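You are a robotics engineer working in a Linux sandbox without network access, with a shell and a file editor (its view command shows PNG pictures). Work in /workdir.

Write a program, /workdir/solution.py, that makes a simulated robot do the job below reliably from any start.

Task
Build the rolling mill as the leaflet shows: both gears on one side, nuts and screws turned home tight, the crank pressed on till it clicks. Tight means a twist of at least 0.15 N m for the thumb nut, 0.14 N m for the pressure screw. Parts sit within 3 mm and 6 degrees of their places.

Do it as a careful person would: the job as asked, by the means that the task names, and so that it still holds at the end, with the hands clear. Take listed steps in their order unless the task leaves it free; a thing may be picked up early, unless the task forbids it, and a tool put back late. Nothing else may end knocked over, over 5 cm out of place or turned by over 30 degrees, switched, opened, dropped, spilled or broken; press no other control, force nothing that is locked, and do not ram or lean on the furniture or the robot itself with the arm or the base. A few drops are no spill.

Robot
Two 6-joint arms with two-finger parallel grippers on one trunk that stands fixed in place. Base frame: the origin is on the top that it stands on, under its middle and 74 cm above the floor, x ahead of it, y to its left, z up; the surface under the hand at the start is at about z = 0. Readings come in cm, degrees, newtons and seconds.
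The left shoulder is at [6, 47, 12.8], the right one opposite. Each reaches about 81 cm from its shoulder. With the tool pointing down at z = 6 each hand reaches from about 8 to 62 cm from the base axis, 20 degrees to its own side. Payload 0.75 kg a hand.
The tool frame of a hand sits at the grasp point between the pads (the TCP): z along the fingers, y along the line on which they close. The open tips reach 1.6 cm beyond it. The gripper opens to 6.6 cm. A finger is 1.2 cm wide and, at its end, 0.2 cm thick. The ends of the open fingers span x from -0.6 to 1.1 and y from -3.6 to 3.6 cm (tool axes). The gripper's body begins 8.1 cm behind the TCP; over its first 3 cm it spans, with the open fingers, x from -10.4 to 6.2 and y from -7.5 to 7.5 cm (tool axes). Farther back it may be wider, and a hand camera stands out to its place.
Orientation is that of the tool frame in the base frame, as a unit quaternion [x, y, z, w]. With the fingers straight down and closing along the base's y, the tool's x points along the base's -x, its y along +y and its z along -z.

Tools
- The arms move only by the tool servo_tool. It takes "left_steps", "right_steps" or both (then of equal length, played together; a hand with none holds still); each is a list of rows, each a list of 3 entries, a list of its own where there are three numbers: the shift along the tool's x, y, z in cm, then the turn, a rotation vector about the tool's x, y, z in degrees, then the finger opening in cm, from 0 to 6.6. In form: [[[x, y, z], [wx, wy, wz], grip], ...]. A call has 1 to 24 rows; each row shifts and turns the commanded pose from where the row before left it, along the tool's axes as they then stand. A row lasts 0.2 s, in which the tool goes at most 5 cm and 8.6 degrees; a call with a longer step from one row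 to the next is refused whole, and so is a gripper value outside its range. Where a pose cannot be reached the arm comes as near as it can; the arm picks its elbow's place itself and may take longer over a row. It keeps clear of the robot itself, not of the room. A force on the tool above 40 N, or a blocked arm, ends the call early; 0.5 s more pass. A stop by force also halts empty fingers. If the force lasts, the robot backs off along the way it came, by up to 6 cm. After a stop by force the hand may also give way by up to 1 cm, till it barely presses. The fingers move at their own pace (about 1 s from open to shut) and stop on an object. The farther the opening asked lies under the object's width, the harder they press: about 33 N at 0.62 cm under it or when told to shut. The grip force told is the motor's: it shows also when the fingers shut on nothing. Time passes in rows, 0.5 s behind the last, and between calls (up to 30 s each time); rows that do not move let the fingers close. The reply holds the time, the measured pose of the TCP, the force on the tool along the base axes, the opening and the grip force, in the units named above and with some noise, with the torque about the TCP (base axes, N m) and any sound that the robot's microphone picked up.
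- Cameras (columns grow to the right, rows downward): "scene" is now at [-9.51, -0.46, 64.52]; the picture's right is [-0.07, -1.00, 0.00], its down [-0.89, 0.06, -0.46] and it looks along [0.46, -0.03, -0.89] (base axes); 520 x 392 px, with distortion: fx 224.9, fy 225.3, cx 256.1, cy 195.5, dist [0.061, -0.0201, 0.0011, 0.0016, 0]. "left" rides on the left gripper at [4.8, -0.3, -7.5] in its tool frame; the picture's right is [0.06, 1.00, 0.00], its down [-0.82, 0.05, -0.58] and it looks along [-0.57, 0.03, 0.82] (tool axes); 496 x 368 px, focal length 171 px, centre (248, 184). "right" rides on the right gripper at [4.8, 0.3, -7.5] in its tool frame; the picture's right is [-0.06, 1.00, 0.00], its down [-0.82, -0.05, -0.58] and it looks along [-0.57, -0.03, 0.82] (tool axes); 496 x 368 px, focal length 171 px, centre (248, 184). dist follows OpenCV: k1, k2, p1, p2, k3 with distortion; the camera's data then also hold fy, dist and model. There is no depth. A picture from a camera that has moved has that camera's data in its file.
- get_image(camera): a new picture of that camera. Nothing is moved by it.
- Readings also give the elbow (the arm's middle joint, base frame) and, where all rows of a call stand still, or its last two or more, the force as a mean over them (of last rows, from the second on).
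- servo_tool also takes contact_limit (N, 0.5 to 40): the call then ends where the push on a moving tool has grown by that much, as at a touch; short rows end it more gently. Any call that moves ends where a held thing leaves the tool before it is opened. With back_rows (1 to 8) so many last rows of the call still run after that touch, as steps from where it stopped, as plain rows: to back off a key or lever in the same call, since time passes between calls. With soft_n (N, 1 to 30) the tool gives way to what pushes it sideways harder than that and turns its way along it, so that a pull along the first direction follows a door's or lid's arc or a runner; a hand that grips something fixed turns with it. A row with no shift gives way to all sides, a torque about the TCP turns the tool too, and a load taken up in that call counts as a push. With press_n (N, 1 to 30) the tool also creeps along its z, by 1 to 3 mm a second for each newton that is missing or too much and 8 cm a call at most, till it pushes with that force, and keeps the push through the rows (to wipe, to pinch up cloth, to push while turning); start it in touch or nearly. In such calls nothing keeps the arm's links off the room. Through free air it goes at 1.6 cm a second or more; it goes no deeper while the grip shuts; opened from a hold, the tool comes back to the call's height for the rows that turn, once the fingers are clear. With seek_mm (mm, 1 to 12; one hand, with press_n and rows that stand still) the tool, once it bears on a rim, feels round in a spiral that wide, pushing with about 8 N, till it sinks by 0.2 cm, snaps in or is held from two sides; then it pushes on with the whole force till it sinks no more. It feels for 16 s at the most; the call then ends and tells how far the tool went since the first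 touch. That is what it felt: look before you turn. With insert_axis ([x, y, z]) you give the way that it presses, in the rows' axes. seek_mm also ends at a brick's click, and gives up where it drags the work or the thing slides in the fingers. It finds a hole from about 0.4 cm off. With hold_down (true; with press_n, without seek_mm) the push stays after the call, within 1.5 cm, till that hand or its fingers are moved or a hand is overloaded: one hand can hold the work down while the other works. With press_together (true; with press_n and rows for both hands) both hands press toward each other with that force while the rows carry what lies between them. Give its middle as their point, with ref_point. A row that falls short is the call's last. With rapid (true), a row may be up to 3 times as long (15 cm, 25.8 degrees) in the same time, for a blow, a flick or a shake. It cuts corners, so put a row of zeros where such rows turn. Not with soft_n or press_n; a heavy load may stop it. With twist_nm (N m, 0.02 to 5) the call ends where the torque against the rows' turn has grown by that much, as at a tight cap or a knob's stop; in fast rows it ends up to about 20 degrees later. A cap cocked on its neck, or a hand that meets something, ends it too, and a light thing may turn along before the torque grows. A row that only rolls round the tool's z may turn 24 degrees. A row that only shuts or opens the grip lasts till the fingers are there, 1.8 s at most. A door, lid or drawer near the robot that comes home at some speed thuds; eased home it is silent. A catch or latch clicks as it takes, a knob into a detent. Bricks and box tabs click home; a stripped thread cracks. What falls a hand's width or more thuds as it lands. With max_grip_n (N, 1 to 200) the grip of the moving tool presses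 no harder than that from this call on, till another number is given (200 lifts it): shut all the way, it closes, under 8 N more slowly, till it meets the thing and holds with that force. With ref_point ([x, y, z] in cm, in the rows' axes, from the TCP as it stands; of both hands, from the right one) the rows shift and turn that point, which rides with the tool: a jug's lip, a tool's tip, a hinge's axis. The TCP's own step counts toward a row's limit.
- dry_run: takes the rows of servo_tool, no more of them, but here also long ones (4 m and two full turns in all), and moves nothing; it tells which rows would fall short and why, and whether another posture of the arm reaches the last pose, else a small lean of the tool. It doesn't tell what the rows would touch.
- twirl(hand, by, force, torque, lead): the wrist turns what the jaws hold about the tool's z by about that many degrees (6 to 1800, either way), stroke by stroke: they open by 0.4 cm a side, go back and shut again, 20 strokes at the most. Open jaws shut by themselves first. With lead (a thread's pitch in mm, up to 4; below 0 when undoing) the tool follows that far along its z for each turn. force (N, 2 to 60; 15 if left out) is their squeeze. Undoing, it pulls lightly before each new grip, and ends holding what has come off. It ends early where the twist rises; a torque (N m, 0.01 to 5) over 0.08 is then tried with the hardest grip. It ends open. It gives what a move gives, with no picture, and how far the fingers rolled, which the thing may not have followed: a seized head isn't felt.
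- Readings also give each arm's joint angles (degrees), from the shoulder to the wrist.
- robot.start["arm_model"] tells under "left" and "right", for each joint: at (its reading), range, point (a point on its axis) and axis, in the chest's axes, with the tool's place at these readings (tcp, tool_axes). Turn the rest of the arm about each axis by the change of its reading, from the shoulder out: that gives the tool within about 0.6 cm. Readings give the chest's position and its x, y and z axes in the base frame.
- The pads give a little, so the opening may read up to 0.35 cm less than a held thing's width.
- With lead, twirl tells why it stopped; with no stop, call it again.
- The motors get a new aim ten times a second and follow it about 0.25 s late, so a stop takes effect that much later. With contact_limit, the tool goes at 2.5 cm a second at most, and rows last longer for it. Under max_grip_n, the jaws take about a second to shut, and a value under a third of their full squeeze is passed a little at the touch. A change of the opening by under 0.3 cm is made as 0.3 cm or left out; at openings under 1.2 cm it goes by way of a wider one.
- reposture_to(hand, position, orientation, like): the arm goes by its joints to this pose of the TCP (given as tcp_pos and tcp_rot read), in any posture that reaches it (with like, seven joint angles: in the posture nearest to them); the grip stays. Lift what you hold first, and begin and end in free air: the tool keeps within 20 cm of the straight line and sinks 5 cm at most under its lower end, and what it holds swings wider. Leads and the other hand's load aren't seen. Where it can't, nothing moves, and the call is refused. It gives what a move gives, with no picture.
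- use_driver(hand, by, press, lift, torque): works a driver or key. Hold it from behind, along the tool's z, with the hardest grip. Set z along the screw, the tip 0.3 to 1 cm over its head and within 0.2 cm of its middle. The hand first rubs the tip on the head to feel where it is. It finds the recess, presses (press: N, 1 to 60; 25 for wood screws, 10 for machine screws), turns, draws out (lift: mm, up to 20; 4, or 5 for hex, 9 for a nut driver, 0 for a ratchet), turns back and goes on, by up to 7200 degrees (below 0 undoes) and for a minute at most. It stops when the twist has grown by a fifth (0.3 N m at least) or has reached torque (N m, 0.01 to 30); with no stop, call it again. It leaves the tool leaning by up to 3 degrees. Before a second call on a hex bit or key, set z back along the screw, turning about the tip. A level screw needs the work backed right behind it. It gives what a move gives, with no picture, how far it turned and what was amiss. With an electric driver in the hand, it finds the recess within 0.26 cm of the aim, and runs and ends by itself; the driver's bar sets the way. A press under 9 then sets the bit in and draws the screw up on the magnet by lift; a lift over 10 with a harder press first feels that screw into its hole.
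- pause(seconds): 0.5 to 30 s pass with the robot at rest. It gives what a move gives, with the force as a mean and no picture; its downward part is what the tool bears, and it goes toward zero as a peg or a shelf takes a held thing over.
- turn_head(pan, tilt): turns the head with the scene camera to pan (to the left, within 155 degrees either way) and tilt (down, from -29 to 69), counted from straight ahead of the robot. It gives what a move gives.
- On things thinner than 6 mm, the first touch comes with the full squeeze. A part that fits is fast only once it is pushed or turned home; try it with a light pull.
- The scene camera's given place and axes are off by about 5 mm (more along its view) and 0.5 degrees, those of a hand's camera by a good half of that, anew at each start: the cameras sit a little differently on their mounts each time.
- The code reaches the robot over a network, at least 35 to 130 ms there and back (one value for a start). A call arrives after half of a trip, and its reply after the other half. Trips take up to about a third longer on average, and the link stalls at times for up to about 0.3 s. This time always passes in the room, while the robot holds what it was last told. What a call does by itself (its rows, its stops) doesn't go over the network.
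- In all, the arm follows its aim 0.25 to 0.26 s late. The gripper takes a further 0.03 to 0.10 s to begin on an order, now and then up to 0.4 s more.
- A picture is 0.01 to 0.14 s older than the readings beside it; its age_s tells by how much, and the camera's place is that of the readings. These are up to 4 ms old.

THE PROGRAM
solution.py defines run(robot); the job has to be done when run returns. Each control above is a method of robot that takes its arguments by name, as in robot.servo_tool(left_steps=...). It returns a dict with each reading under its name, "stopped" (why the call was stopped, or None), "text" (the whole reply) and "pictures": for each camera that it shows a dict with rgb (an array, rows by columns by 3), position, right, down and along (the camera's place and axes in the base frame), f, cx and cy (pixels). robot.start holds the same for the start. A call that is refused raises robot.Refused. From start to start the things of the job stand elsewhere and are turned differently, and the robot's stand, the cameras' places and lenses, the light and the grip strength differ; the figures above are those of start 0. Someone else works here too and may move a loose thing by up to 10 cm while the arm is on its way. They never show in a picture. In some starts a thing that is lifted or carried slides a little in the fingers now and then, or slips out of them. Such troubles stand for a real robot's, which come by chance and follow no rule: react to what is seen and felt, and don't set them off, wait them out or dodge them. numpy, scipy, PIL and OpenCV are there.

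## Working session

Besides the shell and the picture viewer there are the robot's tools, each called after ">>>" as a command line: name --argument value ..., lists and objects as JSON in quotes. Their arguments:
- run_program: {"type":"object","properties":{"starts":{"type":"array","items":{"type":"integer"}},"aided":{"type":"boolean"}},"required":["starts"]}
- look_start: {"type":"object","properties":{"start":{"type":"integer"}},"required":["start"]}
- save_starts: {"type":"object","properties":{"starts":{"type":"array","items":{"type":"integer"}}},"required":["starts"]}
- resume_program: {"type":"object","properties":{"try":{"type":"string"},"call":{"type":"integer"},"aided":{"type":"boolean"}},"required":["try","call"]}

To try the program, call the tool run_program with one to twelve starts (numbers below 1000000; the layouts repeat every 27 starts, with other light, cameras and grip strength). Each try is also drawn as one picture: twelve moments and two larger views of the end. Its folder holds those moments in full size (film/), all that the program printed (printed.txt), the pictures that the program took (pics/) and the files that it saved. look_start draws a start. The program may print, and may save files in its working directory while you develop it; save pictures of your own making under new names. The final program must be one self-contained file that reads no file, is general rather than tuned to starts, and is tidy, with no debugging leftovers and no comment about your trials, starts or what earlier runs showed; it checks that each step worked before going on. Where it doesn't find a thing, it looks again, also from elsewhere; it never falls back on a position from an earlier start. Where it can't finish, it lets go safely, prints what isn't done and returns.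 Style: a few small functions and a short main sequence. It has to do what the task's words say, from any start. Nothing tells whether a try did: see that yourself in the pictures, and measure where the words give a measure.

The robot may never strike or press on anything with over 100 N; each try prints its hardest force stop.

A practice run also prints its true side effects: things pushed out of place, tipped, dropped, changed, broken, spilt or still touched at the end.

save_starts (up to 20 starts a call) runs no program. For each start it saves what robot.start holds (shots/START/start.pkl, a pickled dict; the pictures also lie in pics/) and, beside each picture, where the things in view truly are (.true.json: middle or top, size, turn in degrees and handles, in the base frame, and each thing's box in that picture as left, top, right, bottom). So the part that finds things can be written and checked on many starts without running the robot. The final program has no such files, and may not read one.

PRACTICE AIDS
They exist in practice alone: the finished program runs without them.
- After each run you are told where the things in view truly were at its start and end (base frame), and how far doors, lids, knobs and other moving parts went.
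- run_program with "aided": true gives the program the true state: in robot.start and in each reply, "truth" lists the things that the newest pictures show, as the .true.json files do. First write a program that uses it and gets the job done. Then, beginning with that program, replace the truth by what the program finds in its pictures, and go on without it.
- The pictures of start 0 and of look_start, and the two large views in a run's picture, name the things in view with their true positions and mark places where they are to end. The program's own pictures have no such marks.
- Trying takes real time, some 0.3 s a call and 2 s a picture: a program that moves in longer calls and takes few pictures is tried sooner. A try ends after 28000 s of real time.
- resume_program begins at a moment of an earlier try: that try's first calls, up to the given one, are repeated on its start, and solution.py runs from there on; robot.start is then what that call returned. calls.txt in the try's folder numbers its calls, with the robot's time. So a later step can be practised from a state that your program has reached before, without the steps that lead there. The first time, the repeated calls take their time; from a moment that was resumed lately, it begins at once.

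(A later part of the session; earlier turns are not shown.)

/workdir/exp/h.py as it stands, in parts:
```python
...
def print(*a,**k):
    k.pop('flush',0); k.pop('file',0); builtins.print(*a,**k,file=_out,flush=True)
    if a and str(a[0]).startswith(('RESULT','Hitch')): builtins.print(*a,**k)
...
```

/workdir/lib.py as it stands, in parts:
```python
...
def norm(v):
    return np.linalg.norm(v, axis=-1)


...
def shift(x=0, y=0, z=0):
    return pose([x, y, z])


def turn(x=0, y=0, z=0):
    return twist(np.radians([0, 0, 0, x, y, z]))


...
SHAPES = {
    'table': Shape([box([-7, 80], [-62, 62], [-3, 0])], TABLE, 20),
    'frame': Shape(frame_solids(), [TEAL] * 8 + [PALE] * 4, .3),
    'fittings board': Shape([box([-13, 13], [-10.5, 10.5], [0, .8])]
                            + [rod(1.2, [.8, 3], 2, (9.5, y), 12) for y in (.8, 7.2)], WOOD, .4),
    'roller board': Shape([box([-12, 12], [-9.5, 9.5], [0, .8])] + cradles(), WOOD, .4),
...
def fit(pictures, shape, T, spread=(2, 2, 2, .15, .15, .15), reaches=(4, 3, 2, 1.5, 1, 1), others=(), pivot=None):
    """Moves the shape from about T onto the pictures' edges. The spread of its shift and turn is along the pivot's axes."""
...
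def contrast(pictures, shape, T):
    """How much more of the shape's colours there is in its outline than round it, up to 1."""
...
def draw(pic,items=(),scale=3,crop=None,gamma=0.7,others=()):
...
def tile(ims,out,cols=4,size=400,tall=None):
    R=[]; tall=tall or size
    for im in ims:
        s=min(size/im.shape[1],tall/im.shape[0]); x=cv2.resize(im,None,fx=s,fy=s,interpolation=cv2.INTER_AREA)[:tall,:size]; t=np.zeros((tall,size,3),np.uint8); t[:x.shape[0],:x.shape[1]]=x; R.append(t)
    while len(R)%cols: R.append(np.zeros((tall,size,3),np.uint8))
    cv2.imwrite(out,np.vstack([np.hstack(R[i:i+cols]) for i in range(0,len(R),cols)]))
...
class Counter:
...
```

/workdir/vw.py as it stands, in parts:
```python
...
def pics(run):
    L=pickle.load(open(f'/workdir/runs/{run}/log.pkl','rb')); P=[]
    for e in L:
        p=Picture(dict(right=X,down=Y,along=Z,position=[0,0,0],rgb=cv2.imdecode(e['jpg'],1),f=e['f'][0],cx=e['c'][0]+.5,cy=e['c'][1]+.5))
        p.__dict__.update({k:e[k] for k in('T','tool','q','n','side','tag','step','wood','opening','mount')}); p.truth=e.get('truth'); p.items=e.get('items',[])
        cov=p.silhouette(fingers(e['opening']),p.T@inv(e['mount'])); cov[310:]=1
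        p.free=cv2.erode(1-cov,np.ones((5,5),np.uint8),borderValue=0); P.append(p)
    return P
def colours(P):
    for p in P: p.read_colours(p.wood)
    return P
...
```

View /workdir/v/a.png

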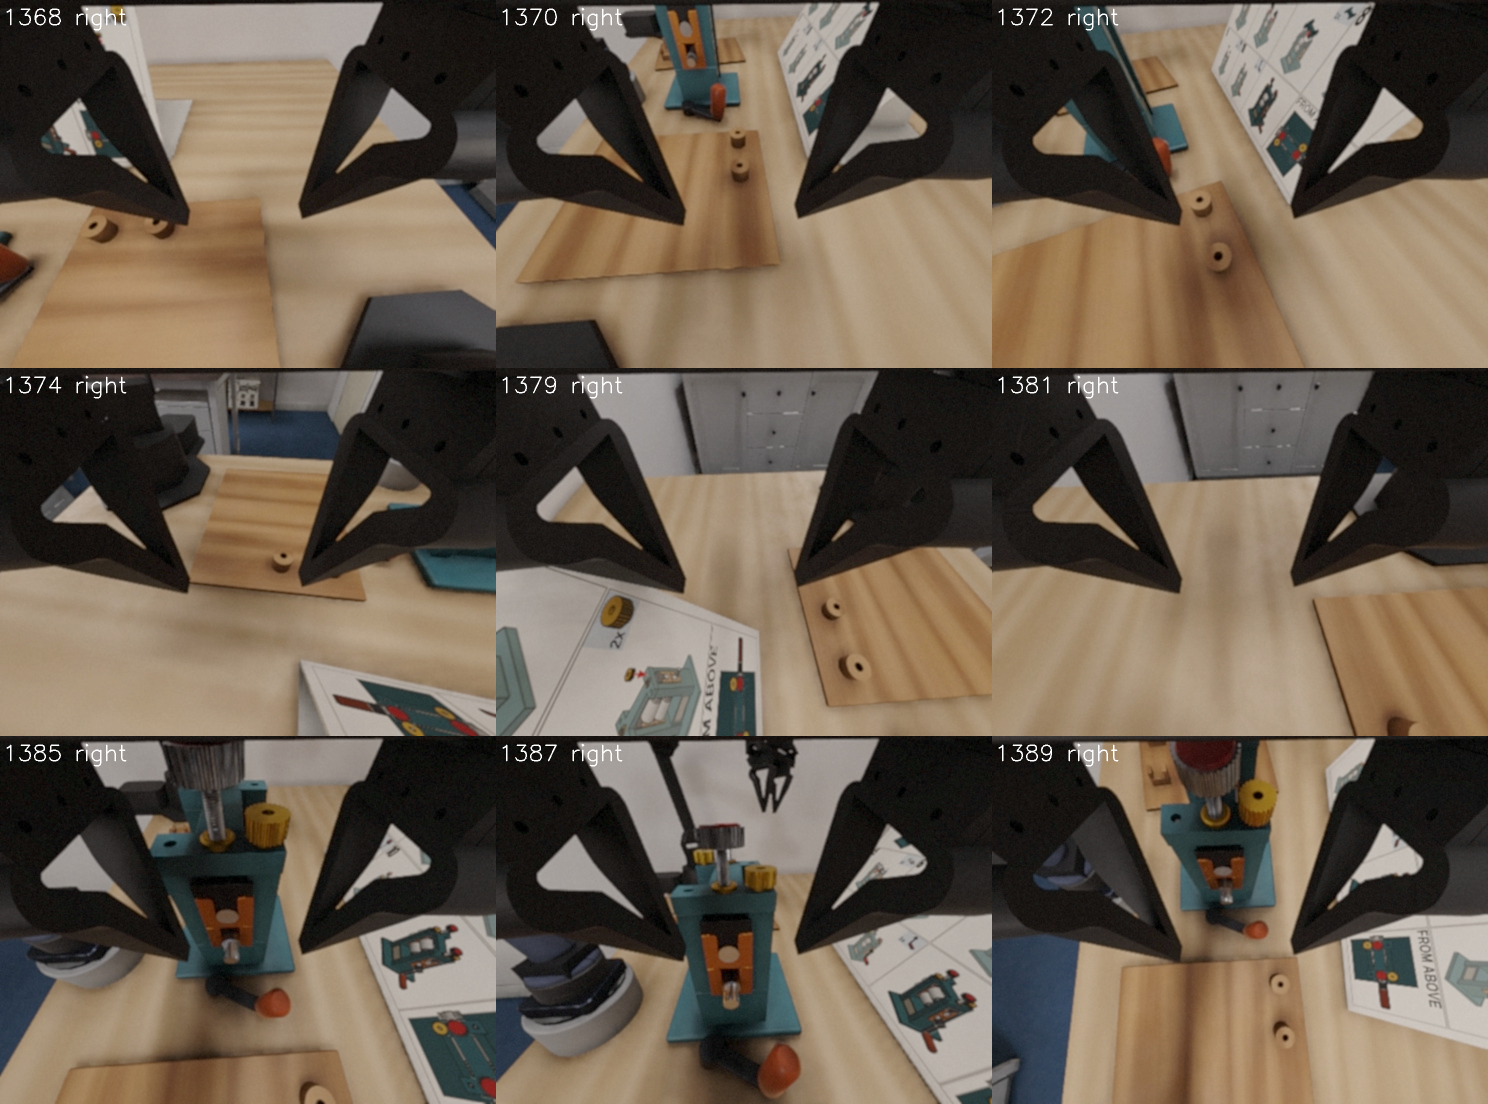

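```bash
cd /workdir && sed -n '/checkpoint 9 /,/checkpoint 11 /p' runs/046_start21/log.txt | grep -v "^overview\|torque grew\|TROUBLE" | cut -c1-190 | head -230
```

```text
== checkpoint 9 [644 t1159 cpu186]
  examined [651 t1179 cpu192] right nut [ 18.15 -21.95   1.53] up [ 0. -0.  1.] 0.72 3
  pick [651 t1179 cpu194] right nut lean 0>0 cost 0.9 to [20.06 -2.42 17.5 ]
   closed [657 t1188 cpu194] 2.09 lean 0 off [-0.06 -0.08 -0.2 ]
   load [660 t1190 cpu195] moved [ 0.06 -0.07  0.01 -0.   -0.   -0.  ] est [ 18.03 -21.8    5.86] tilt 0.4 TRUE [17.9, -21.6, 5.8] 0 93.0
   picked [660 t1190 cpu195] 2.09 vs plan [ 0.16 -0.07  0.2  -0.    0.12 -0.  ]
   load [664 t1196 cpu195] moved [-0.02  0.   -0.    0.    0.   -0.  ] est [19.86 -2.34 19.25] tilt 0.2 TRUE [19.9, -2.2, 19.2] 0 107.0
   sight [664 t1196 cpu196] top [-0.1  -0.13 -0.    0.27  0.04  0.81]
   aimed [673 t1213 cpu196] [0.05 0.01 0.13]
     push [674 t1214 cpu196] [ 0.   -0.    0.65] [ 0.08 -0.01  0.8 ] [4.0, 9.1, 4.7]
     push [675 t1215 cpu196] [-0. -0.  0.] [0.08 0.   0.8 ] [2.3, 6.0, 8.9]
     push [676 t1216 cpu196] [ 0.  -0.   1.7] [ 0.05 -0.02  1.84] [-1.9, -5.9, -3.4]
   load [678 t1217 cpu196] moved [-0.01  0.   -0.01  0.    0.   -0.  ] est [19.96 -2.59 19.52] tilt 0.5 TRUE [20.1, -2.4, 19.4] 0 108.0
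   sight [678 t1217 cpu197] top [-0.11 -0.13 -0.01  0.24  0.01  0.81]
   aimed [690 t1239 cpu197] [ 0.08 -0.02  0.06]
     push [691 t1240 cpu197] [-0.    0.    0.65] [ 0.09 -0.03  1.12] [2.0, 4.2, 12.4]
     push [692 t1241 cpu197] [0. 0. 0.] [ 0.1  -0.02  1.11] [1.6, 4.5, 14.6]
     push [693 t1242 cpu197] [-0.   0.   1.7] [ 0.09 -0.02  1.11] [-0.6, -4.6, -6.8]
   load [695 t1243 cpu197] moved [ 0.01 -0.01 -0.31  0.    1.83  0.  ] est [19.85 -2.53 18.74] tilt 1.8 TRUE [19.9, -2.4, 18.6] 0 118.0
   sight [695 t1243 cpu198] top [-0.14 -0.09  0.04  0.06 -0.2   0.76]
   aimed [707 t1266 cpu198] [-0.08  0.06 -0.14]
     push [708 t1266 cpu198] [0.03 0.11 0.65] [-0.04  0.16  0.91] [1.9, 7.3, 7.2]
     push [709 t1267 cpu198] [0.03 0.11 0.  ] [-0.01  0.16  0.93] [2.4, 4.6, 10.6]
     push [710 t1268 cpu198] [0.03 0.11 1.7 ] [-0.09  0.02  1.95] [-2.8, -7.2, -3.0]
   load [712 t1269 cpu198] moved [-0.    0.   -0.01  0.    0.   -0.  ] est [19.76 -2.57 19.6 ] tilt 0.3 TRUE [19.8, -2.4, 19.5] 2 118.0
   sight [712 t1269 cpu199] top [-0.15 -0.09  0.02  0.08 -0.19  0.65]
   aimed [716 t1277 cpu199] [-0.03  0.02 -0.1 ]
     push [717 t1278 cpu199] [-0.03 -0.11  0.65] [-0.06 -0.08  0.95] [-0.7, 0.0, 2.1]
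     push [718 t1279 cpu199] [-0.03 -0.11 -0.  ] [ 0.15 -0.12  0.76] [2.9, 4.8, 10.9]
     push [719 t1280 cpu199] [-0.03 -0.11  1.7 ] [ 0.01 -0.2   1.33] [-1.3, -3.4, -3.3]
   load [721 t1281 cpu200] moved [ 0.07  0.   -0.    0.    0.    0.  ] est [19.86 -2.55 19.39] tilt 0.2 TRUE [19.9, -2.4, 19.2] 0 117.0
   sight [721 t1281 cpu200] top [-0.14 -0.06  0.01  0.07 -0.2   0.56]
   aimed [729 t1296 cpu200] [-0.02  0.03 -0.05]
     push [730 t1296 cpu200] [-0.08  0.02  0.65] [-0.1   0.07  0.94] [1.7, 5.9, 6.6]
     push [731 t1297 cpu200] [-0.08  0.02  0.  ] [-0.09  0.08  0.94] [0.4, 3.0, 11.0]
     push [732 t1298 cpu200] [-0.08  0.02  1.7 ] [-0.16  0.01  2.07] [-1.7, -8.1, -3.2]
   load [734 t1299 cpu201] moved [-0.02 -0.   -0.02  0.    0.   -0.  ] est [19.76 -2.57 19.73] tilt 0.3 TRUE [19.8, -2.4, 19.6] 0 118.0
   sight [734 t1299 cpu201] top [-0.15 -0.07  0.03  0.04 -0.17  0.68]
   aimed [746 t1322 cpu202] [ 0.07 -0.09 -0.06]
     push [747 t1322 cpu202] [ 0.08 -0.02  0.65] [ 0.15 -0.11  1.  ] [-0.2, 0.6, 6.4]
     push [748 t1324 cpu202] [ 0.08 -0.02 -0.  ] [ 0.16 -0.11  0.98] [0.8, 0.0, 14.0]
     push [749 t1325 cpu202] [ 0.08 -0.02  1.7 ] [0.06 0.03 1.41] [-1.5, -5.7, -3.4]
   load [751 t1325 cpu202] moved [ 0.05  0.   -0.34  0.    1.02 -0.  ] est [19.95 -2.22 18.97] tilt 0.8 TRUE [20.0, -2.1, 18.9] 1 116.0
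   sight [751 t1325 cpu203] top [-0.15 -0.05  0.04 -0.07 -0.19  0.62]
   aimed [757 t1337 cpu203] [ 0.04  0.03 -0.02]
     push [758 t1338 cpu203] [0.06 0.21 0.65] [0.08 0.22 0.82] [2.7, 8.4, 4.3]
     push [759 t1339 cpu203] [0.06 0.21 0.  ] [0.08 0.21 0.83] [3.0, 6.1, 8.4]
     push [760 t1340 cpu203] [0.06 0.21 1.7 ] [0.06 0.05 2.06] [-2.2, -6.6, -4.3]
   load [762 t1341 cpu203] moved [ 0.  0. -0.  0.  0. -0.] est [19.83 -2.63 19.53] tilt 0.2 TRUE [19.9, -2.5, 19.5] 1 116.0
   sight [762 t1341 cpu204] top [-0.17 -0.11 -0.01 -0.08 -0.19  0.64]
   aimed [769 t1354 cpu204] [ 0.02 -0.01 -0.08]
     push [770 t1355 cpu204] [-0.06 -0.21  0.65] [-0.03 -0.23  0.84] [2.1, 6.9, 3.6]
     push [771 t1356 cpu204] [-0.06 -0.21 -0.  ] [-0.03 -0.22  0.84] [1.9, 4.3, 7.9]
     push [772 t1357 cpu204] [-0.06 -0.21  1.7 ] [-0.12 -0.33  2.12] [-1.9, -6.9, -3.3]
   load [774 t1358 cpu204] moved [ 0.   -0.   -0.01  0.    0.   -0.  ] est [19.94 -2.2  19.53] tilt 0.1 TRUE [20.0, -2.1, 19.5] 1 116.0
   sight [774 t1358 cpu205] top [-0.15 -0.04  0.04 -0.06 -0.18  0.65]
   aimed [775 t1360 cpu205] [ 0.01 -0.03  0.13]
     push [776 t1361 cpu205] [0.09 0.34 0.65] [0.1  0.34 0.82] [2.3, 6.2, 5.3]
     push [777 t1362 cpu205] [ 0.09  0.34 -0.  ] [0.1  0.37 0.82] [1.3, 4.1, 10.2]
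     push [778 t1363 cpu205] [0.09 0.34 1.7 ] [0.09 0.31 1.81] [-1.4, -7.3, -2.9]
   load [780 t1364 cpu205] moved [-0. -0.  0.  0.  0. -0.] est [19.69 -2.73 19.16] tilt 0.3 TRUE [19.8, -2.6, 19.1] 0 117.0
   sight [780 t1364 cpu206] top [-0.17 -0.08  0.04 -0.   -0.18  0.67]
   aimed [783 t1370 cpu206] [ 0.02 -0.   -0.01]
     push [784 t1371 cpu206] [-0.09 -0.34  0.65] [-0.06 -0.32  0.81] [1.4, 6.3, 4.4]
     push [785 t1372 cpu206] [-0.09 -0.34 -0.  ] [-0.06 -0.33  0.81] [1.2, 4.5, 8.5]
     push [786 t1373 cpu206] [-0.09 -0.34  1.7 ] [-0.09 -0.4   2.05] [-1.4, -7.4, -3.3]
Hitch: the nut does not go in
== checkpoint trouble [786 t1373 cpu206]
  set aside [786 t1373 cpu206] right
   let go [789 t1380 cpu206] [ 12.55 -10.1    0.3    0.08  -0.38  74.58] [1.2, 0.0, 3.3]
   seat [800 t1397 cpu211] nut 3 h-0.32 c-0.00 ([29.8, -8.0, 0.7], 117.0, 0)
   JUDGE 20.36 False 
  examined [812 t1422 cpu217] right nut [29.95 -8.07  0.83] up [-0. -0.  1.] 0.7 3
  pick [812 t1422 cpu217] right nut lean 10>10 cost 0.7 to [20.06 -2.42 17.5 ]
   closed [821 t1436 cpu217] 2.07 lean 10 off [-0.28  0.29 -0.14]
   load [824 t1439 cpu218] moved [-0.09  0.08  0.01  0.   -0.    0.  ] est [29.87 -8.37  4.7 ] tilt 0.8 TRUE [29.8, -8.3, 4.6] 1 116.0
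   picked [824 t1439 cpu218] 2.07 vs plan [ 0.05  0.08  0.15  0.   -0.02  0.  ]
   ! [825 t1441 cpu218] servo_tool stopped in row 5 (right hand): the held thing left the tool; the commanded pose is now the measured one stopped in row 5 (right hand): the held thing left 
Hitch: the nut has slipped
== checkpoint trouble [825 t1441 cpu218]
   seat [833 t1455 cpu223] nut 3 h-0.35 c-0.02 ([27.3, -4.7, 0.7], -31.0, 180)
   JUDGE 18.61 False 
  examined [840 t1471 cpu226] right nut [ 19.01 -16.94   1.57] up [ 0. -0.  1.] 0.76 3
  pick [840 t1471 cpu227] right nut lean 10>10 cost 0.7 to [20.06 -2.42 17.5 ]
   closed [846 t1478 cpu227] 2.07 lean 10 off [-0.01 -0.03 -0.09]
   load [849 t1480 cpu227] moved [-0.05  0.08 -0.    0.   -0.    0.  ] est [ 19.   -16.83   5.6 ] tilt 0.4 TRUE [18.9, -16.6, 5.6] 0 133.0
   picked [849 t1480 cpu227] 2.07 vs plan [-0.08  0.08  0.09  0.    0.01  0.  ]
   load [853 t1486 cpu228] moved [-0.   -0.01 -0.01 -0.   -0.    0.  ] est [19.83 -2.32 19.42] tilt 0.2 TRUE [19.9, -2.2, 19.4] 0 161.0
   sight [853 t1486 cpu229] top [-0.18 -0.09  0.02  0.   -0.24  0.59]
   aimed [860 t1499 cpu229] [-0.03 -0.05  0.06]
     push [861 t1500 cpu229] [0.   0.   0.65] [-0.05  0.04  0.87] [0.0, 2.5, 7.6]
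     push [862 t1501 cpu229] [-0.  0. -0.] [0.02 0.15 0.84] [-1.4, 0.2, 14.5]
     push [863 t1502 cpu229] [0.  0.  1.7] [-0.07 -0.01  1.66] [0.1, -4.5, -3.2]
   load [865 t1503 cpu229] moved [ 0.    0.   -0.01 -0.   -0.    0.  ] est [19.77 -2.51 19.61] tilt 0.3 TRUE [19.8, -2.4, 19.6] 1 161.0
   sight [865 t1503 cpu230] top [-0.19 -0.07  0.03 -0.03 -0.25  0.51]
   aimed [871 t1515 cpu230] [0.04 0.02 0.01]
     push [872 t1516 cpu230] [-0.    0.    0.65] [ 0.2  -0.09  0.64] [1.0, 0.7, 6.1]
     push [873 t1517 cpu230] [0. 0. 0.] [ 0.21 -0.08  0.64] [0.0, -3.3, 14.3]
   let go [873 t1517 cpu230] [   2.81   -4.48   17.64    0.59   -0.04 -105.18] [0.0, -3.3, 14.3]
   seat [882 t1529 cpu233] nut 3 h0.56 c0.73 ([20.1, -2.4, 18.3], 155.0, 0)
   JUDGE 0.60 True 
   aimed [891 t1546 cpu234] [ 0.01 -0.06 -0.03]
   seat [892 t1547 cpu234] nut 1 h0.64 c0.78 ([20.1, -2.4, 18.3], 156.0, 0)
   seat [897 t1559 cpu235] nut 1 h0.50 c0.77 ([20.1, -2.4, 18.2], -172.0, 0)
   seat [902 t1571 cpu236] nut 1 h0.43 c0.78 ([20.1, -2.4, 18.1], -138.0, 0)
   seat [907 t1583 cpu237] nut 1 h0.34 c0.77 ([20.1, -2.4, 18.0], -107.0, 0)
   seat [912 t1595 cpu238] nut 1 h0.23 c0.80 ([20.1, -2.4, 17.9], -76.0, 0)
   seat [917 t1607 cpu240] nut 1 h0.15 c0.79 ([20.1, -2.4, 17.9], -46.0, 0)
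   seat [922 t1619 cpu241] nut 1 h0.05 c0.80 ([20.1, -2.4, 17.8], -15.0, 0)
   aimed [931 t1635 cpu242] [-0.06 -0.02 -0.1 ]
   seat [932 t1636 cpu242] nut 1 h-0.06 c0.70 ([20.1, -2.4, 17.7], 108.0, 0)
   snug [939 t1642 cpu242] 0.4 32.5
   let go [939 t1642 cpu242] None [3.2, 2.9, 0.3]
   TRUE [20.1, -2.4, 17.7] off 0.00 frame ([17.5, 2.0, 8.9], -90.0, 0)
== checkpoint 10 [942 t1645 cpu242]
survey [973 t1693 cpu245] cra[ 22.  -30.1   1.9]0.58 scr[ 24.6 -23.    3.5]0.50 scr[ 24.  -16.5   3.8]0.50 nut[27.5 -4.7  0.7]0.71
  examined [986 t1720 cpu247] right nut [27.41 -4.71  0.84] up [ 0.  0. -1.] 0.68 3
  pick [986 t1720 cpu279] left nut lean 50>40 cost 15.0 to [29.97 10.7   1.11]
Hitch: the nut is not where it was
== checkpoint trouble [989 t1758 cpu279]
   seat [997 t1773 cpu284] nut 3 h-0.05 c-0.05 ([20.1, -2.4, 17.7], 107.0, 0)
   JUDGE 10.22 False 
survey [1028 t1824 cpu289] cra[ 22.  -30.1   1.9]0.58 scr[ 24.6 -23.    3.5]0.50 scr[ 24.  -16.5   3.8]0.50 nut[27.4 -4.7  0.8]0.76
  examined [1040 t1851 cpu291] right nut [27.43 -4.73  0.9 ] up [ 0.  0. -1.] 0.71 3
  pick [1040 t1851 cpu324] left nut lean 50>40 cost 14.7 to [29.97 10.7   1.11]
Hitch: the nut is not where it was
== checkpoint trouble [1043 t1889 cpu324]
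   seat [1051 t1904 cpu330] nut 3 h0.01 c-0.05 ([20.1, -2.4, 17.7], 107.0, 0)
   JUDGE 10.22 False 
survey [1081 t1955 cpu335] cra[ 22.  -30.1   1.9]0.58 scr[ 24.6 -23.    3.5]0.50 scr[ 24.  -16.5   3.8]0.50 nut[27.4 -4.7  0.9]0.76
  examined [1095 t1983 cpu337] right nut [27.4  -4.74  0.81] up [ 0.  0. -1.] 0.72 3
  pick [1095 t1983 cpu367] left nut lean 50>40 cost 15.1 to [29.97 10.7   1.11]
   closed [1102 t2024 cpu367] 2.09 lean 50 off [ 0.09 -0.02 -0.08]
   load [1105 t2027 cpu367] moved [  0.45  -0.04   0.41  -0.   -10.31  -0.  ] est [27.14 -4.9   3.93] tilt 169.7 TRUE [27.6, -4.8, 4.3] 180 -32.0
   picked [1105 t2027 cpu367] 2.09 vs plan [  0.48  -0.04   0.33  -0.   -10.2   -0.  ]
   load [1110 t2040 cpu368] moved [ 0.07 -0.01 -0.04 -0.    2.05  0.  ] est [29.99  9.95  4.04] tilt 91.7 TRUE [30.3, 10.0, 4.4] 100 -179.0
   let go [1112 t2042 cpu368] [ 12.71   8.5    1.02  67.9   69.93 -68.15] [0.3, 0.4, 3.3]
  examined [1127 t2074 cpu369] left nut [30.55 10.45  0.94] up [1. 0. 0.] 0.68 3
  pick [1127 t2074 cpu409] right nut lean 50>40 cost 7.1 to [14.79  6.34 17.5 ]
   closed [1134 t2117 cpu409] 2.04 lean 50 off [0.1  0.12 0.29]
   load [1137 t2119 cpu410] moved [  0.39  -0.11  -0.59  -0.   -11.1    0.  ] est [30.28 10.81  3.9 ] tilt 100.3 TRUE [30.3, 10.1, 3.8] 89 -177.0
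   picked [1137 t2119 cpu410] 2.04 vs plan [  0.1   -0.11  -0.47  -0.   -10.79   0.  ]
   load [1143 t2131 cpu410] moved [ 0.14  0.03  0.76 -0.   13.25  0.  ] est [14.99  6.21 20.32] tilt 13.7 TRUE [15.1, 6.3, 20.1] 11 31.0
   sight [1143 t2131 cpu411] top [-0.15 -0.14  0.02 -0.05 -0.19  0.24]
   aimed [1144 t2134 cpu411] [ 0.01  0.03 -0.02]
     push [1145 t2135 cpu411] [-0.   -0.    0.65] [0.03 0.01 0.86] [2.7, 2.8, 6.6]
     push [1146 t2136 cpu411] [ 0. -0.  0.] [0.04 0.02 0.86] [2.0, -1.9, 11.9]
     push [1147 t2137 cpu411] [ 0.  -0.   1.7] [-0.07  0.05  1.6 ] [-0.8, -1.4, -2.5]
   load [1149 t2138 cpu411] moved [-0.01  0.    0.01 -0.    0.    0.  ] est [14.71  6.26 19.41] tilt 0.3 TRUE [14.8, 6.4, 19.1] 0 31.0
   sight [1149 t2138 cpu412] top [-0.17 -0.19  0.02  0.06 -0.2   0.72]
   aimed [1161 t2160 cpu412] [-0.15 -0.03  0.11]
     push [1162 t2161 cpu412] [-0.   -0.    0.65] [-0.14  0.03  1.15] [-0.1, -0.1, 6.3]
     push [1163 t2162 cpu412] [-0. -0.  0.] [-0.14  0.11  1.15] [1.8, -0.9, 13.8]
     push [1164 t2163 cpu412] [-0.  -0.   1.7] [-0.02 -0.11  1.91] [-1.6, -2.6, -3.6]
   load [1166 t2164 cpu412] moved [-0.08  0.    0.02 -0.    0.   -0.  ] est [14.6   6.04 19.67] tilt 0.2 TRUE [14.7, 6.2, 19.3] 1 32.0
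   sight [1166 t2164 cpu413] top [-0.21 -0.16  0.02  0.05 -0.22  0.98]
   aimed [1178 t2186 cpu413] [-0.12  0.09  0.38]
     push [1179 t2187 cpu413] [ 0.08 -0.08  0.65] [-0.04  0.07  1.43] [2.3, -0.8, 14.4]
     push [1180 t2188 cpu413] [ 0.08 -0.08 -0.  ] [-0.1   0.16  1.36] [1.8, 0.6, 18.7]
     push [1181 t2189 cpu413] [ 0.08 -0.08  1.7 ] [-0.21 -0.15  1.73] [-2.2, -6.4, -1.5]
   load [1183 t2190 cpu413] moved [-0.53 -0.01 -0.62  0.    3.69  0.  ] est [13.8   6.49 18.63] tilt 3.0 TRUE [14.0, 6.5, 18.7] 7 30.0
   sight [1183 t2190 cpu414] top [-0.21 -0.06  0.03  0.02 -0.25  0.53]
Hitch: the nut has turned in the fingers
== checkpoint trouble [1183 t2190 cpu414]
  set aside [1183 t2190 cpu414] right
   let go [1187 t2199 cpu414] [ 14.49  -8.03   0.27   2.26   2.56 -89.04] [1.0, 0.8, 1.5]
   seat [1198 t2218 cpu419] nut 3 h-0.18 c-0.02 ([20.1, -2.4, 17.7], 107.0, 0)
   JUDGE 10.27 False 
  examined [1211 t2245 cpu425] left nut [31.57 -6.16  0.44] up [-0. -0.  1.] 0.74 3
  pick [1211 t2245 cpu443] left nut lean 10>10 cost 3.3 to [14.79  6.34 17.5 ]
   closed [1217 t2271 cpu443] 2.04 lean 10 off [-0.17  0.03 -0.14]
   load [1220 t2273 cpu443] moved [-0.   -0.03 -0.    0.   -0.    0.  ] est [31.58 -6.18  3.75] tilt 0.5 TRUE [31.8, -6.3, 4.0] 0 -14.0
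   picked [1220 t2273 cpu443] 2.04 vs plan [-0.11 -0.03  0.13  0.    0.21  0.  ]
   load [1226 t2282 cpu444] moved [0.   0.   0.01 0.   0.   0.  ] est [14.86  6.36 19.66] tilt 0.3 TRUE [14.9, 6.3, 19.6] 0 -27.0
   sight [1226 t2282 cpu445] top [-0.21  0.09 -0.   -0.23 -0.04  0.34]
   aimed [1236 t2301 cpu445] [ 0.01 -0.03 -0.11]
     push [1237 t2302 cpu445] [-0.    0.    0.65] [ 0.07 -0.    0.87] [0.2, 0.1, 0.4]
     push [1238 t2303 cpu445] [-0. -0.  0.] [ 0.03 -0.04  0.64] [-0.3, 2.8, 13.9]
   let go [1238 t2303 cpu445] [ -2.57   4.36  17.64  -0.4    0.46 104.76] [-0.3, 2.8, 13.9]
   seat [1247 t2316 cpu448] nut 3 h0.63 c0.71 ([14.8, 6.4, 18.3], -28.0, 0)
   JUDGE 0.60 True 
   aimed [1252 t2325 cpu449] [ 0.03  0.01 -0.02]
   seat [1253 t2326 cpu449] nut 1 h0.52 c0.81 ([14.8, 6.4, 18.3], -28.0, 0)
   aimed [1261 t2344 cpu450] [-0.02 -0.   -0.  ]
   seat [1262 t2345 cpu450] nut 1 h0.50 c0.83 ([14.8, 6.4, 18.2], 3.0, 0)
   seat [1267 t2357 cpu451] nut 1 h0.37 c0.83 ([14.8, 6.4, 18.1], 35.0, 0)
   seat [1272 t2369 cpu452] nut 1 h0.36 c0.83 ([14.8, 6.4, 18.0], 71.0, 0)
   aimed [1277 t2382 cpu452] [0.03 0.02 0.06]
   seat [1278 t2383 cpu452] nut 1 h0.28 c0.83 ([14.8, 6.4, 17.9], 102.0, 0)
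   aimed [1283 t2395 cpu453] [-0.06 -0.   -0.07]
   seat [1284 t2397 cpu453] nut 1 h0.17 c0.83 ([14.8, 6.4, 17.8], 133.0, 0)
   aimed [1291 t2413 cpu454] [-0.05  0.02 -0.02]
   seat [1292 t2414 cpu454] nut 1 h0.03 c0.85 ([14.8, 6.4, 17.8], 163.0, 0)
   aimed [1297 t2423 cpu455] [-0.05  0.02 -0.01]
   seat [1298 t2425 cpu455] nut 1 h0.13 c0.62 ([14.8, 6.4, 17.7], -46.0, 0)
   snug [1308 t2433 cpu455] 0.351 33.4
   let go [1308 t2433 cpu455] None [0.2, -4.2, -0.6]
   TRUE [14.8, 6.4, 17.7] off 0.00 frame ([17.4, 2.0, 8.9], -90.0, 0)
== checkpoint 11 [1311 t2436 cpu455]
```

```bash
cd /workdir && cat > t53.py <<'E'
import re,glob,sys,collections
S=collections.defaultdict(list)
for f in sorted(sum([glob.glob(f'runs/{r}_start*/log.txt') for r in sys.argv[1:]],[])):
    kind=None;n=0;out=[]
    for l in open(f):
        m=re.match(r'  pick \[.*?\] (\w+) (.*) lean (\d+)>(\d+)',l)
        if m: kind=m[2];n=0;side=m[1][0]; ln=m[4]
        if l.startswith('   aimed') and kind: n+=1
        if kind and (l.startswith('   let go') or l.startswith('Hitch') or 'press [' in l):
            if n: s=f"{n}{'X' if l.startswith('Hitch') else ''}"; S[kind].append(s); out.append(kind[:2]+s+(side+ln if kind in('nut','screw') else ''))
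            kind=None
    print(f[5:16],*out)
for k,v in S.items(): print(k,sorted(collections.Counter(v).items()))
E
python3 t53.py 036 038 046
```

```text
036_start1/ be1 be1 dr1 be1 be1 to1 bl1 bl1 br1 nu1r0 nu1r20 sc1r50 sc1r50 cr1
036_start11 be1 be1 dr1 be1 be1 to1 bl1 bl1 br4 nu1r0 nu3r10 sc1r20 sc1r20 cr1
036_start13 be1 be1 dr1 be1 be3X be1 to1 bl1 bl1 br2 nu1r0
036_start2/ be1 be1 dr1 be1 be1 to1 bl1 bl1 br1 nu1r0 nu1r10 sc1r20 sc1r20 cr1
036_start6/ be6 be1 dr1 be6 be2X be1X be1 to1 bl1 bl1 br1 nu1r0 nu1r20 sc1r50 sc1r60 cr1 cr1
036_start7/ be1 be1 dr1 be1 be2X be1 to1 bl1 bl2 br1 nu1r0 nu1r10 sc1r20 sc1r50 cr1
038_start10 be1 be1 dr1 be1 be1 to1 bl1 bl1 br4 nu1r0 nu1r20 sc1r20 sc1r50 cr1 cr1 cr1
038_start14 be1 be1 dr1 be1 be1 to1 bl1 bl1 br1
038_start15 be1 be1 dr1 be1 be1 to1 bl1 bl1 br1 nu2r0 nu1l50 sc1r20 sc1r40 cr1
038_start17 be3 be1 dr1 be1 be1 to1 bl1 bl1 br1 nu1r0 nu1r20 sc1r30 sc1r50 cr1 cr1
038_start18 be1 be1 dr1 be1 be1 to1 bl1 bl1 br1 nu2r0 nu2Xr40 nu1l10 sc6l50 sc1r50 cr3 cr1 cr10X
038_start22 be4 be1X be2X be4X
038_start5/ be1 be2 dr1 be1 be1 to1 bl1 bl1 br1 nu1r0 nu4r20 sc8r20 sc4r40 cr1
038_start8/ be1 be1 dr1 be2 be1 to1 bl1 bl1 br1 nu1r0 nu2r20 sc1r20 sc4r40 cr1 cr1
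046_start12 be1 be1 dr1 be1 be3 to1 bl1 bl1 br2 nu2r10 nu1l30 sc1l50 sc1l50
046_start16 be1 be2 dr1 be1 be2 to1 bl1 bl1 br1 nu3r10 nu1r20 sc2r20 sc2r20 cr2
046_start19 be1 be1 dr1 be1 be1 to1 bl1 bl1 br1 nu1r0 nu1l20 sc1r20 sc1r20 cr1
046_start20 be1 be1 dr1 be1 be1 to1 bl1 bl1 br1 nu1r0 nu1r20 sc2r20 sc1r20 cr1
046_start21 be1 be1 dr1 be2 be1 to1 bl1 bl1 br1 nu10Xr0 nu2r10 nu3Xr40 nu1l10 sc1r20 sc1r20 cr1
046_start23 be1 be1 dr1 be1 be1 to1 bl3 bl1 br2 nu1r0 nu2Xr40 nu1Xl10 nu3Xl0 nu1l0 sc1r40 sc1r50 cr1X cr1
046_start24 be1 be1 dr1 be1 be1 to1 bl1 bl1 br1 nu4r0 nu7Xr40 nu1l10 sc1r50 sc1r50 cr1
046_start9/ be1 be1 dr1 be1 be1 to1 bl1 bl1 br1 nu1r0 nu4r20 sc5r60 sc1l50 cr1
bearing [('1', 75), ('1X', 2), ('2', 5), ('2X', 3), ('3', 2), ('3X', 1), ('4', 1), ('4X', 1), ('6', 2)]
drive roller [('1', 21)]
top roller [('1', 21)]
block [('1', 40), ('2', 1), ('3', 1)]
bridge [('1', 16), ('2', 3), ('4', 2)]
nut [('1', 29), ('10X', 1), ('1X', 1), ('2', 5), ('2X', 2), ('3', 2), ('3X', 2), ('4', 3), ('7X', 1)]
screw [('1', 30), ('2', 3), ('4', 2), ('5', 1), ('6', 1), ('8', 1)]
crank [('1', 22), ('10X', 1), ('1X', 1), ('2', 1), ('3', 1)]
```

```bash
cd /workdir; grep -h "Hitch" runs/0{36,38,46}_start*/log.txt | sort | uniq -c | sort -rn
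```

```text
     13 Hitch: the crank does not click
      7 Hitch: the bearing sticks
      7 Hitch: the bearing has slipped
      4 Hitch: the nut has turned in the fingers
      4 Hitch: no hand can get at a nut
      3 Hitch: the nut is not where it was
      3 Hitch: the crank is not where it was
      3 Hitch: the crank has slipped
      3 Hitch: the bearing is not where it was
      3 Hitch: no hand can get at a crank
      3 Hitch: no bridge is to be seen
      2 Hitch: the bearing has turned in the fingers
      2 Hitch: something stops the right arm
      1 Hitch: the right arm has no clear way
      1 Hitch: the nut has slipped
      1 Hitch: the nut does not go in
      1 Hitch: the left arm cannot reach there
      1 Hitch: the frame is not where it was
      1 Hitch: the fingers miss the nut
      1 Hitch: the crank sticks
      1 Hitch: the crank is not in its place
      1 Hitch: the crank does not go in
      1 Hitch: the bridge is not in its place
      1 Hitch: the block is not where it was
      1 Hitch: the block has slipped
```

```bash
cd /workdir && export OMP_NUM_THREADS=1 OPENBLAS_NUM_THREADS=1; grep -B5 "is not where it was" runs/046_start2[04]/log.txt | grep -v "TROUBLE in [fa]" | cut -c1-200; cat > t54.py <<'E'
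from vw import *
ims=[]
for run,ns in (('046_start21',(986,989,1043,1098,1099)),):
    P=pics(run)
    for p in P:
        if p.n in ns: ims.append(draw(p,[('nut',shift(27.41,-4.71,1.5)@turn(x=180))],2)); print(p.n)
tile(ims,'v/a.png',2,744,552)
E
python3 t54.py
```

```text
runs/046_start20/log.txt-   let go [547 t981 cpu162] [-0.02  0.02 15.64 -0.1   0.28 -0.  ] [2.1, -7.6, -2.1]
runs/046_start20/log.txt-   seat [557 t995 cpu166] bridge 3 h-0.05 c0.73 ([17.5, 2.0, 16.5], -90.0, 0)
runs/046_start20/log.txt-   JUDGE 0.00 True 
runs/046_start20/log.txt-   TRUE [17.5, 2.0, 16.5] off 0.00 frame ([17.5, 2.0, 8.9], -90.0, 0)
runs/046_start20/log.txt-== checkpoint 9 [557 t995 cpu166]
runs/046_start20/log.txt:   TROUBLE in examine [564 t1019 cpu174] the nut is not where it was
runs/046_start20/log.txt:Hitch: the nut is not where it was
--
runs/046_start24/log.txt-   closed [373 t687 cpu133] 3.74 lean 50 off [ 0.09  0.09 -0.01]
runs/046_start24/log.txt-   load [376 t689 cpu134] moved [ 0.06  0.04 -0.15 -0.   -0.   -0.  ] est [29.8  -8.17  5.14] tilt 89.7 TRUE [29.8, -8.4, 5.0] 90 -137.0
runs/046_start24/log.txt-   picked [376 t689 cpu134] 3.74 vs plan [ 0.06  0.04 -0.1  -0.1  -0.   -0.  ]
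runs/046_start24/log.txt-   load [381 t700 cpu135] moved [ 0.02 -0.03 -0.08  0.    0.   -0.  ] est [30.34  0.09  4.75] tilt 0.6 TRUE [30.2, -0.2, 4.7] 1 120.0
runs/046_start24/log.txt-   let go [383 t702 cpu135] [  12.48   -2.01    0.05   -0.      0.13 -149.88] [0.4, 0.1, 4.2]
runs/046_start24/log.txt:   TROUBLE in examine [399 t735 cpu137] the bearing is not where it was
runs/046_start24/log.txt:Hitch: the bearing is not where it was
986
989
1043
1098
```

View /workdir/v/a.png

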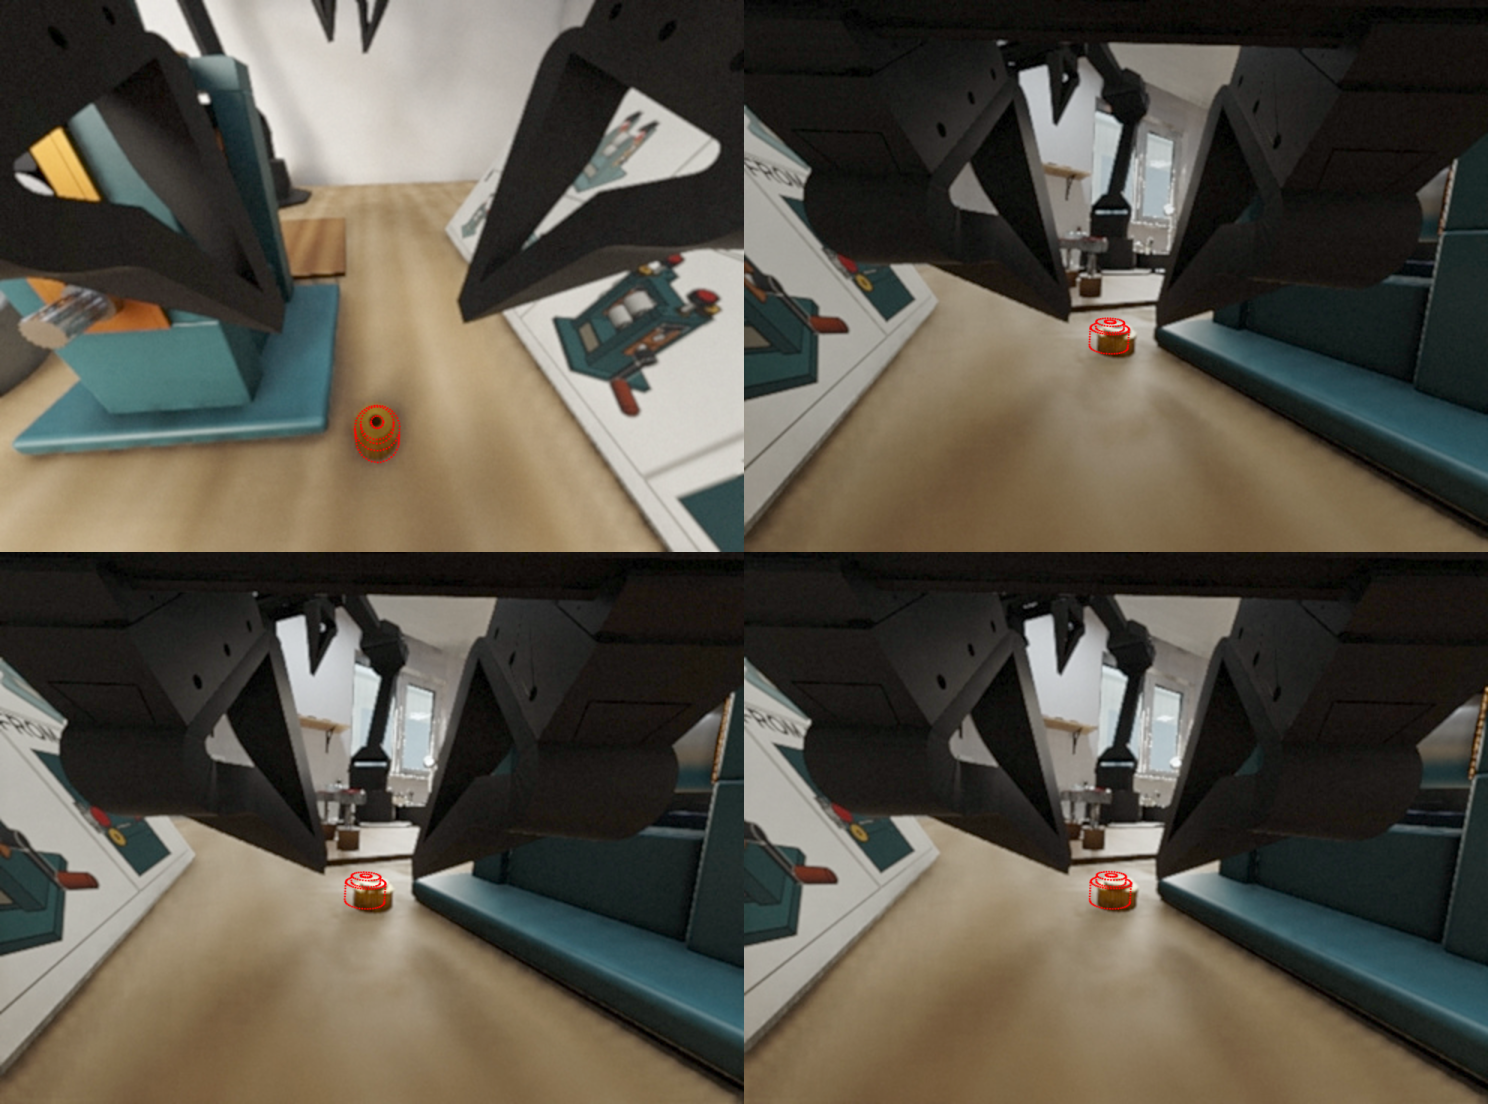

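```bash
cd /workdir && export OMP_NUM_THREADS=1 OPENBLAS_NUM_THREADS=1; cat > t54.py <<'E'
from vw import *
import glob
for run in sorted(glob.glob('runs/046_*')):
    P=pics(run[5:]); out=[]
    for i,p in enumerate(P[:-1]):
        if p.tag=='examine' and P[i+1].tag=='' and P[i+1].n-p.n<9:
            kind,T=p.items[-1]; E=colours([q for q in P[i-2:i+1]]); q=colours([P[i+1]])[0]; s=SHAPES[kind]
            f=fit([q]*3+E,s,T,(.2,.2,.1,1e-4,1e-4,.02),(3,2,1.5,1)); own=fit([q],s,T,(.3,.3,.1,1e-4,1e-4,.02),(5,4,3,2,1.5,1))
            c=contrast([q],s,f.T)
            if c<.42 or norm(own.T[:3,3]-f.T[:3,3])>.15: out.append(f'{q.n}{kind[:2]}{"" if q.side==p.side else "*"} c{c:.2f}/{contrast([q],s,own.T):.2f} m{own.match:.2f} d{norm(own.T[:3,3]-f.T[:3,3]):.2f} |')
    print(run[5:],*out,flush=True)
E
python3 t54.py; python3 vw.py 046_start24 384 399 full
```

```text
046_start12 135be* c0.72/0.76 m0.63 d0.16 |
046_start16
046_start19
046_start20 294be c0.61/0.63 m0.86 d0.17 |
046_start21 292be c0.68/0.70 m0.70 d0.19 | 383be c0.78/0.82 m0.65 d0.21 | 989nu* c0.18/0.17 m0.22 d0.09 | 1043nu* c0.12/0.14 m0.21 d0.17 | 1098nu* c0.27/0.31 m0.80 d0.39 | 1130nu* c0.21/0.28 m0.50 d0.56 |
046_start23 289be c0.75/0.76 m0.79 d0.15 | 820nu* c0.58/0.61 m0.77 d0.32 |
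046_start24
046_start9
[389, 394, 399]
```

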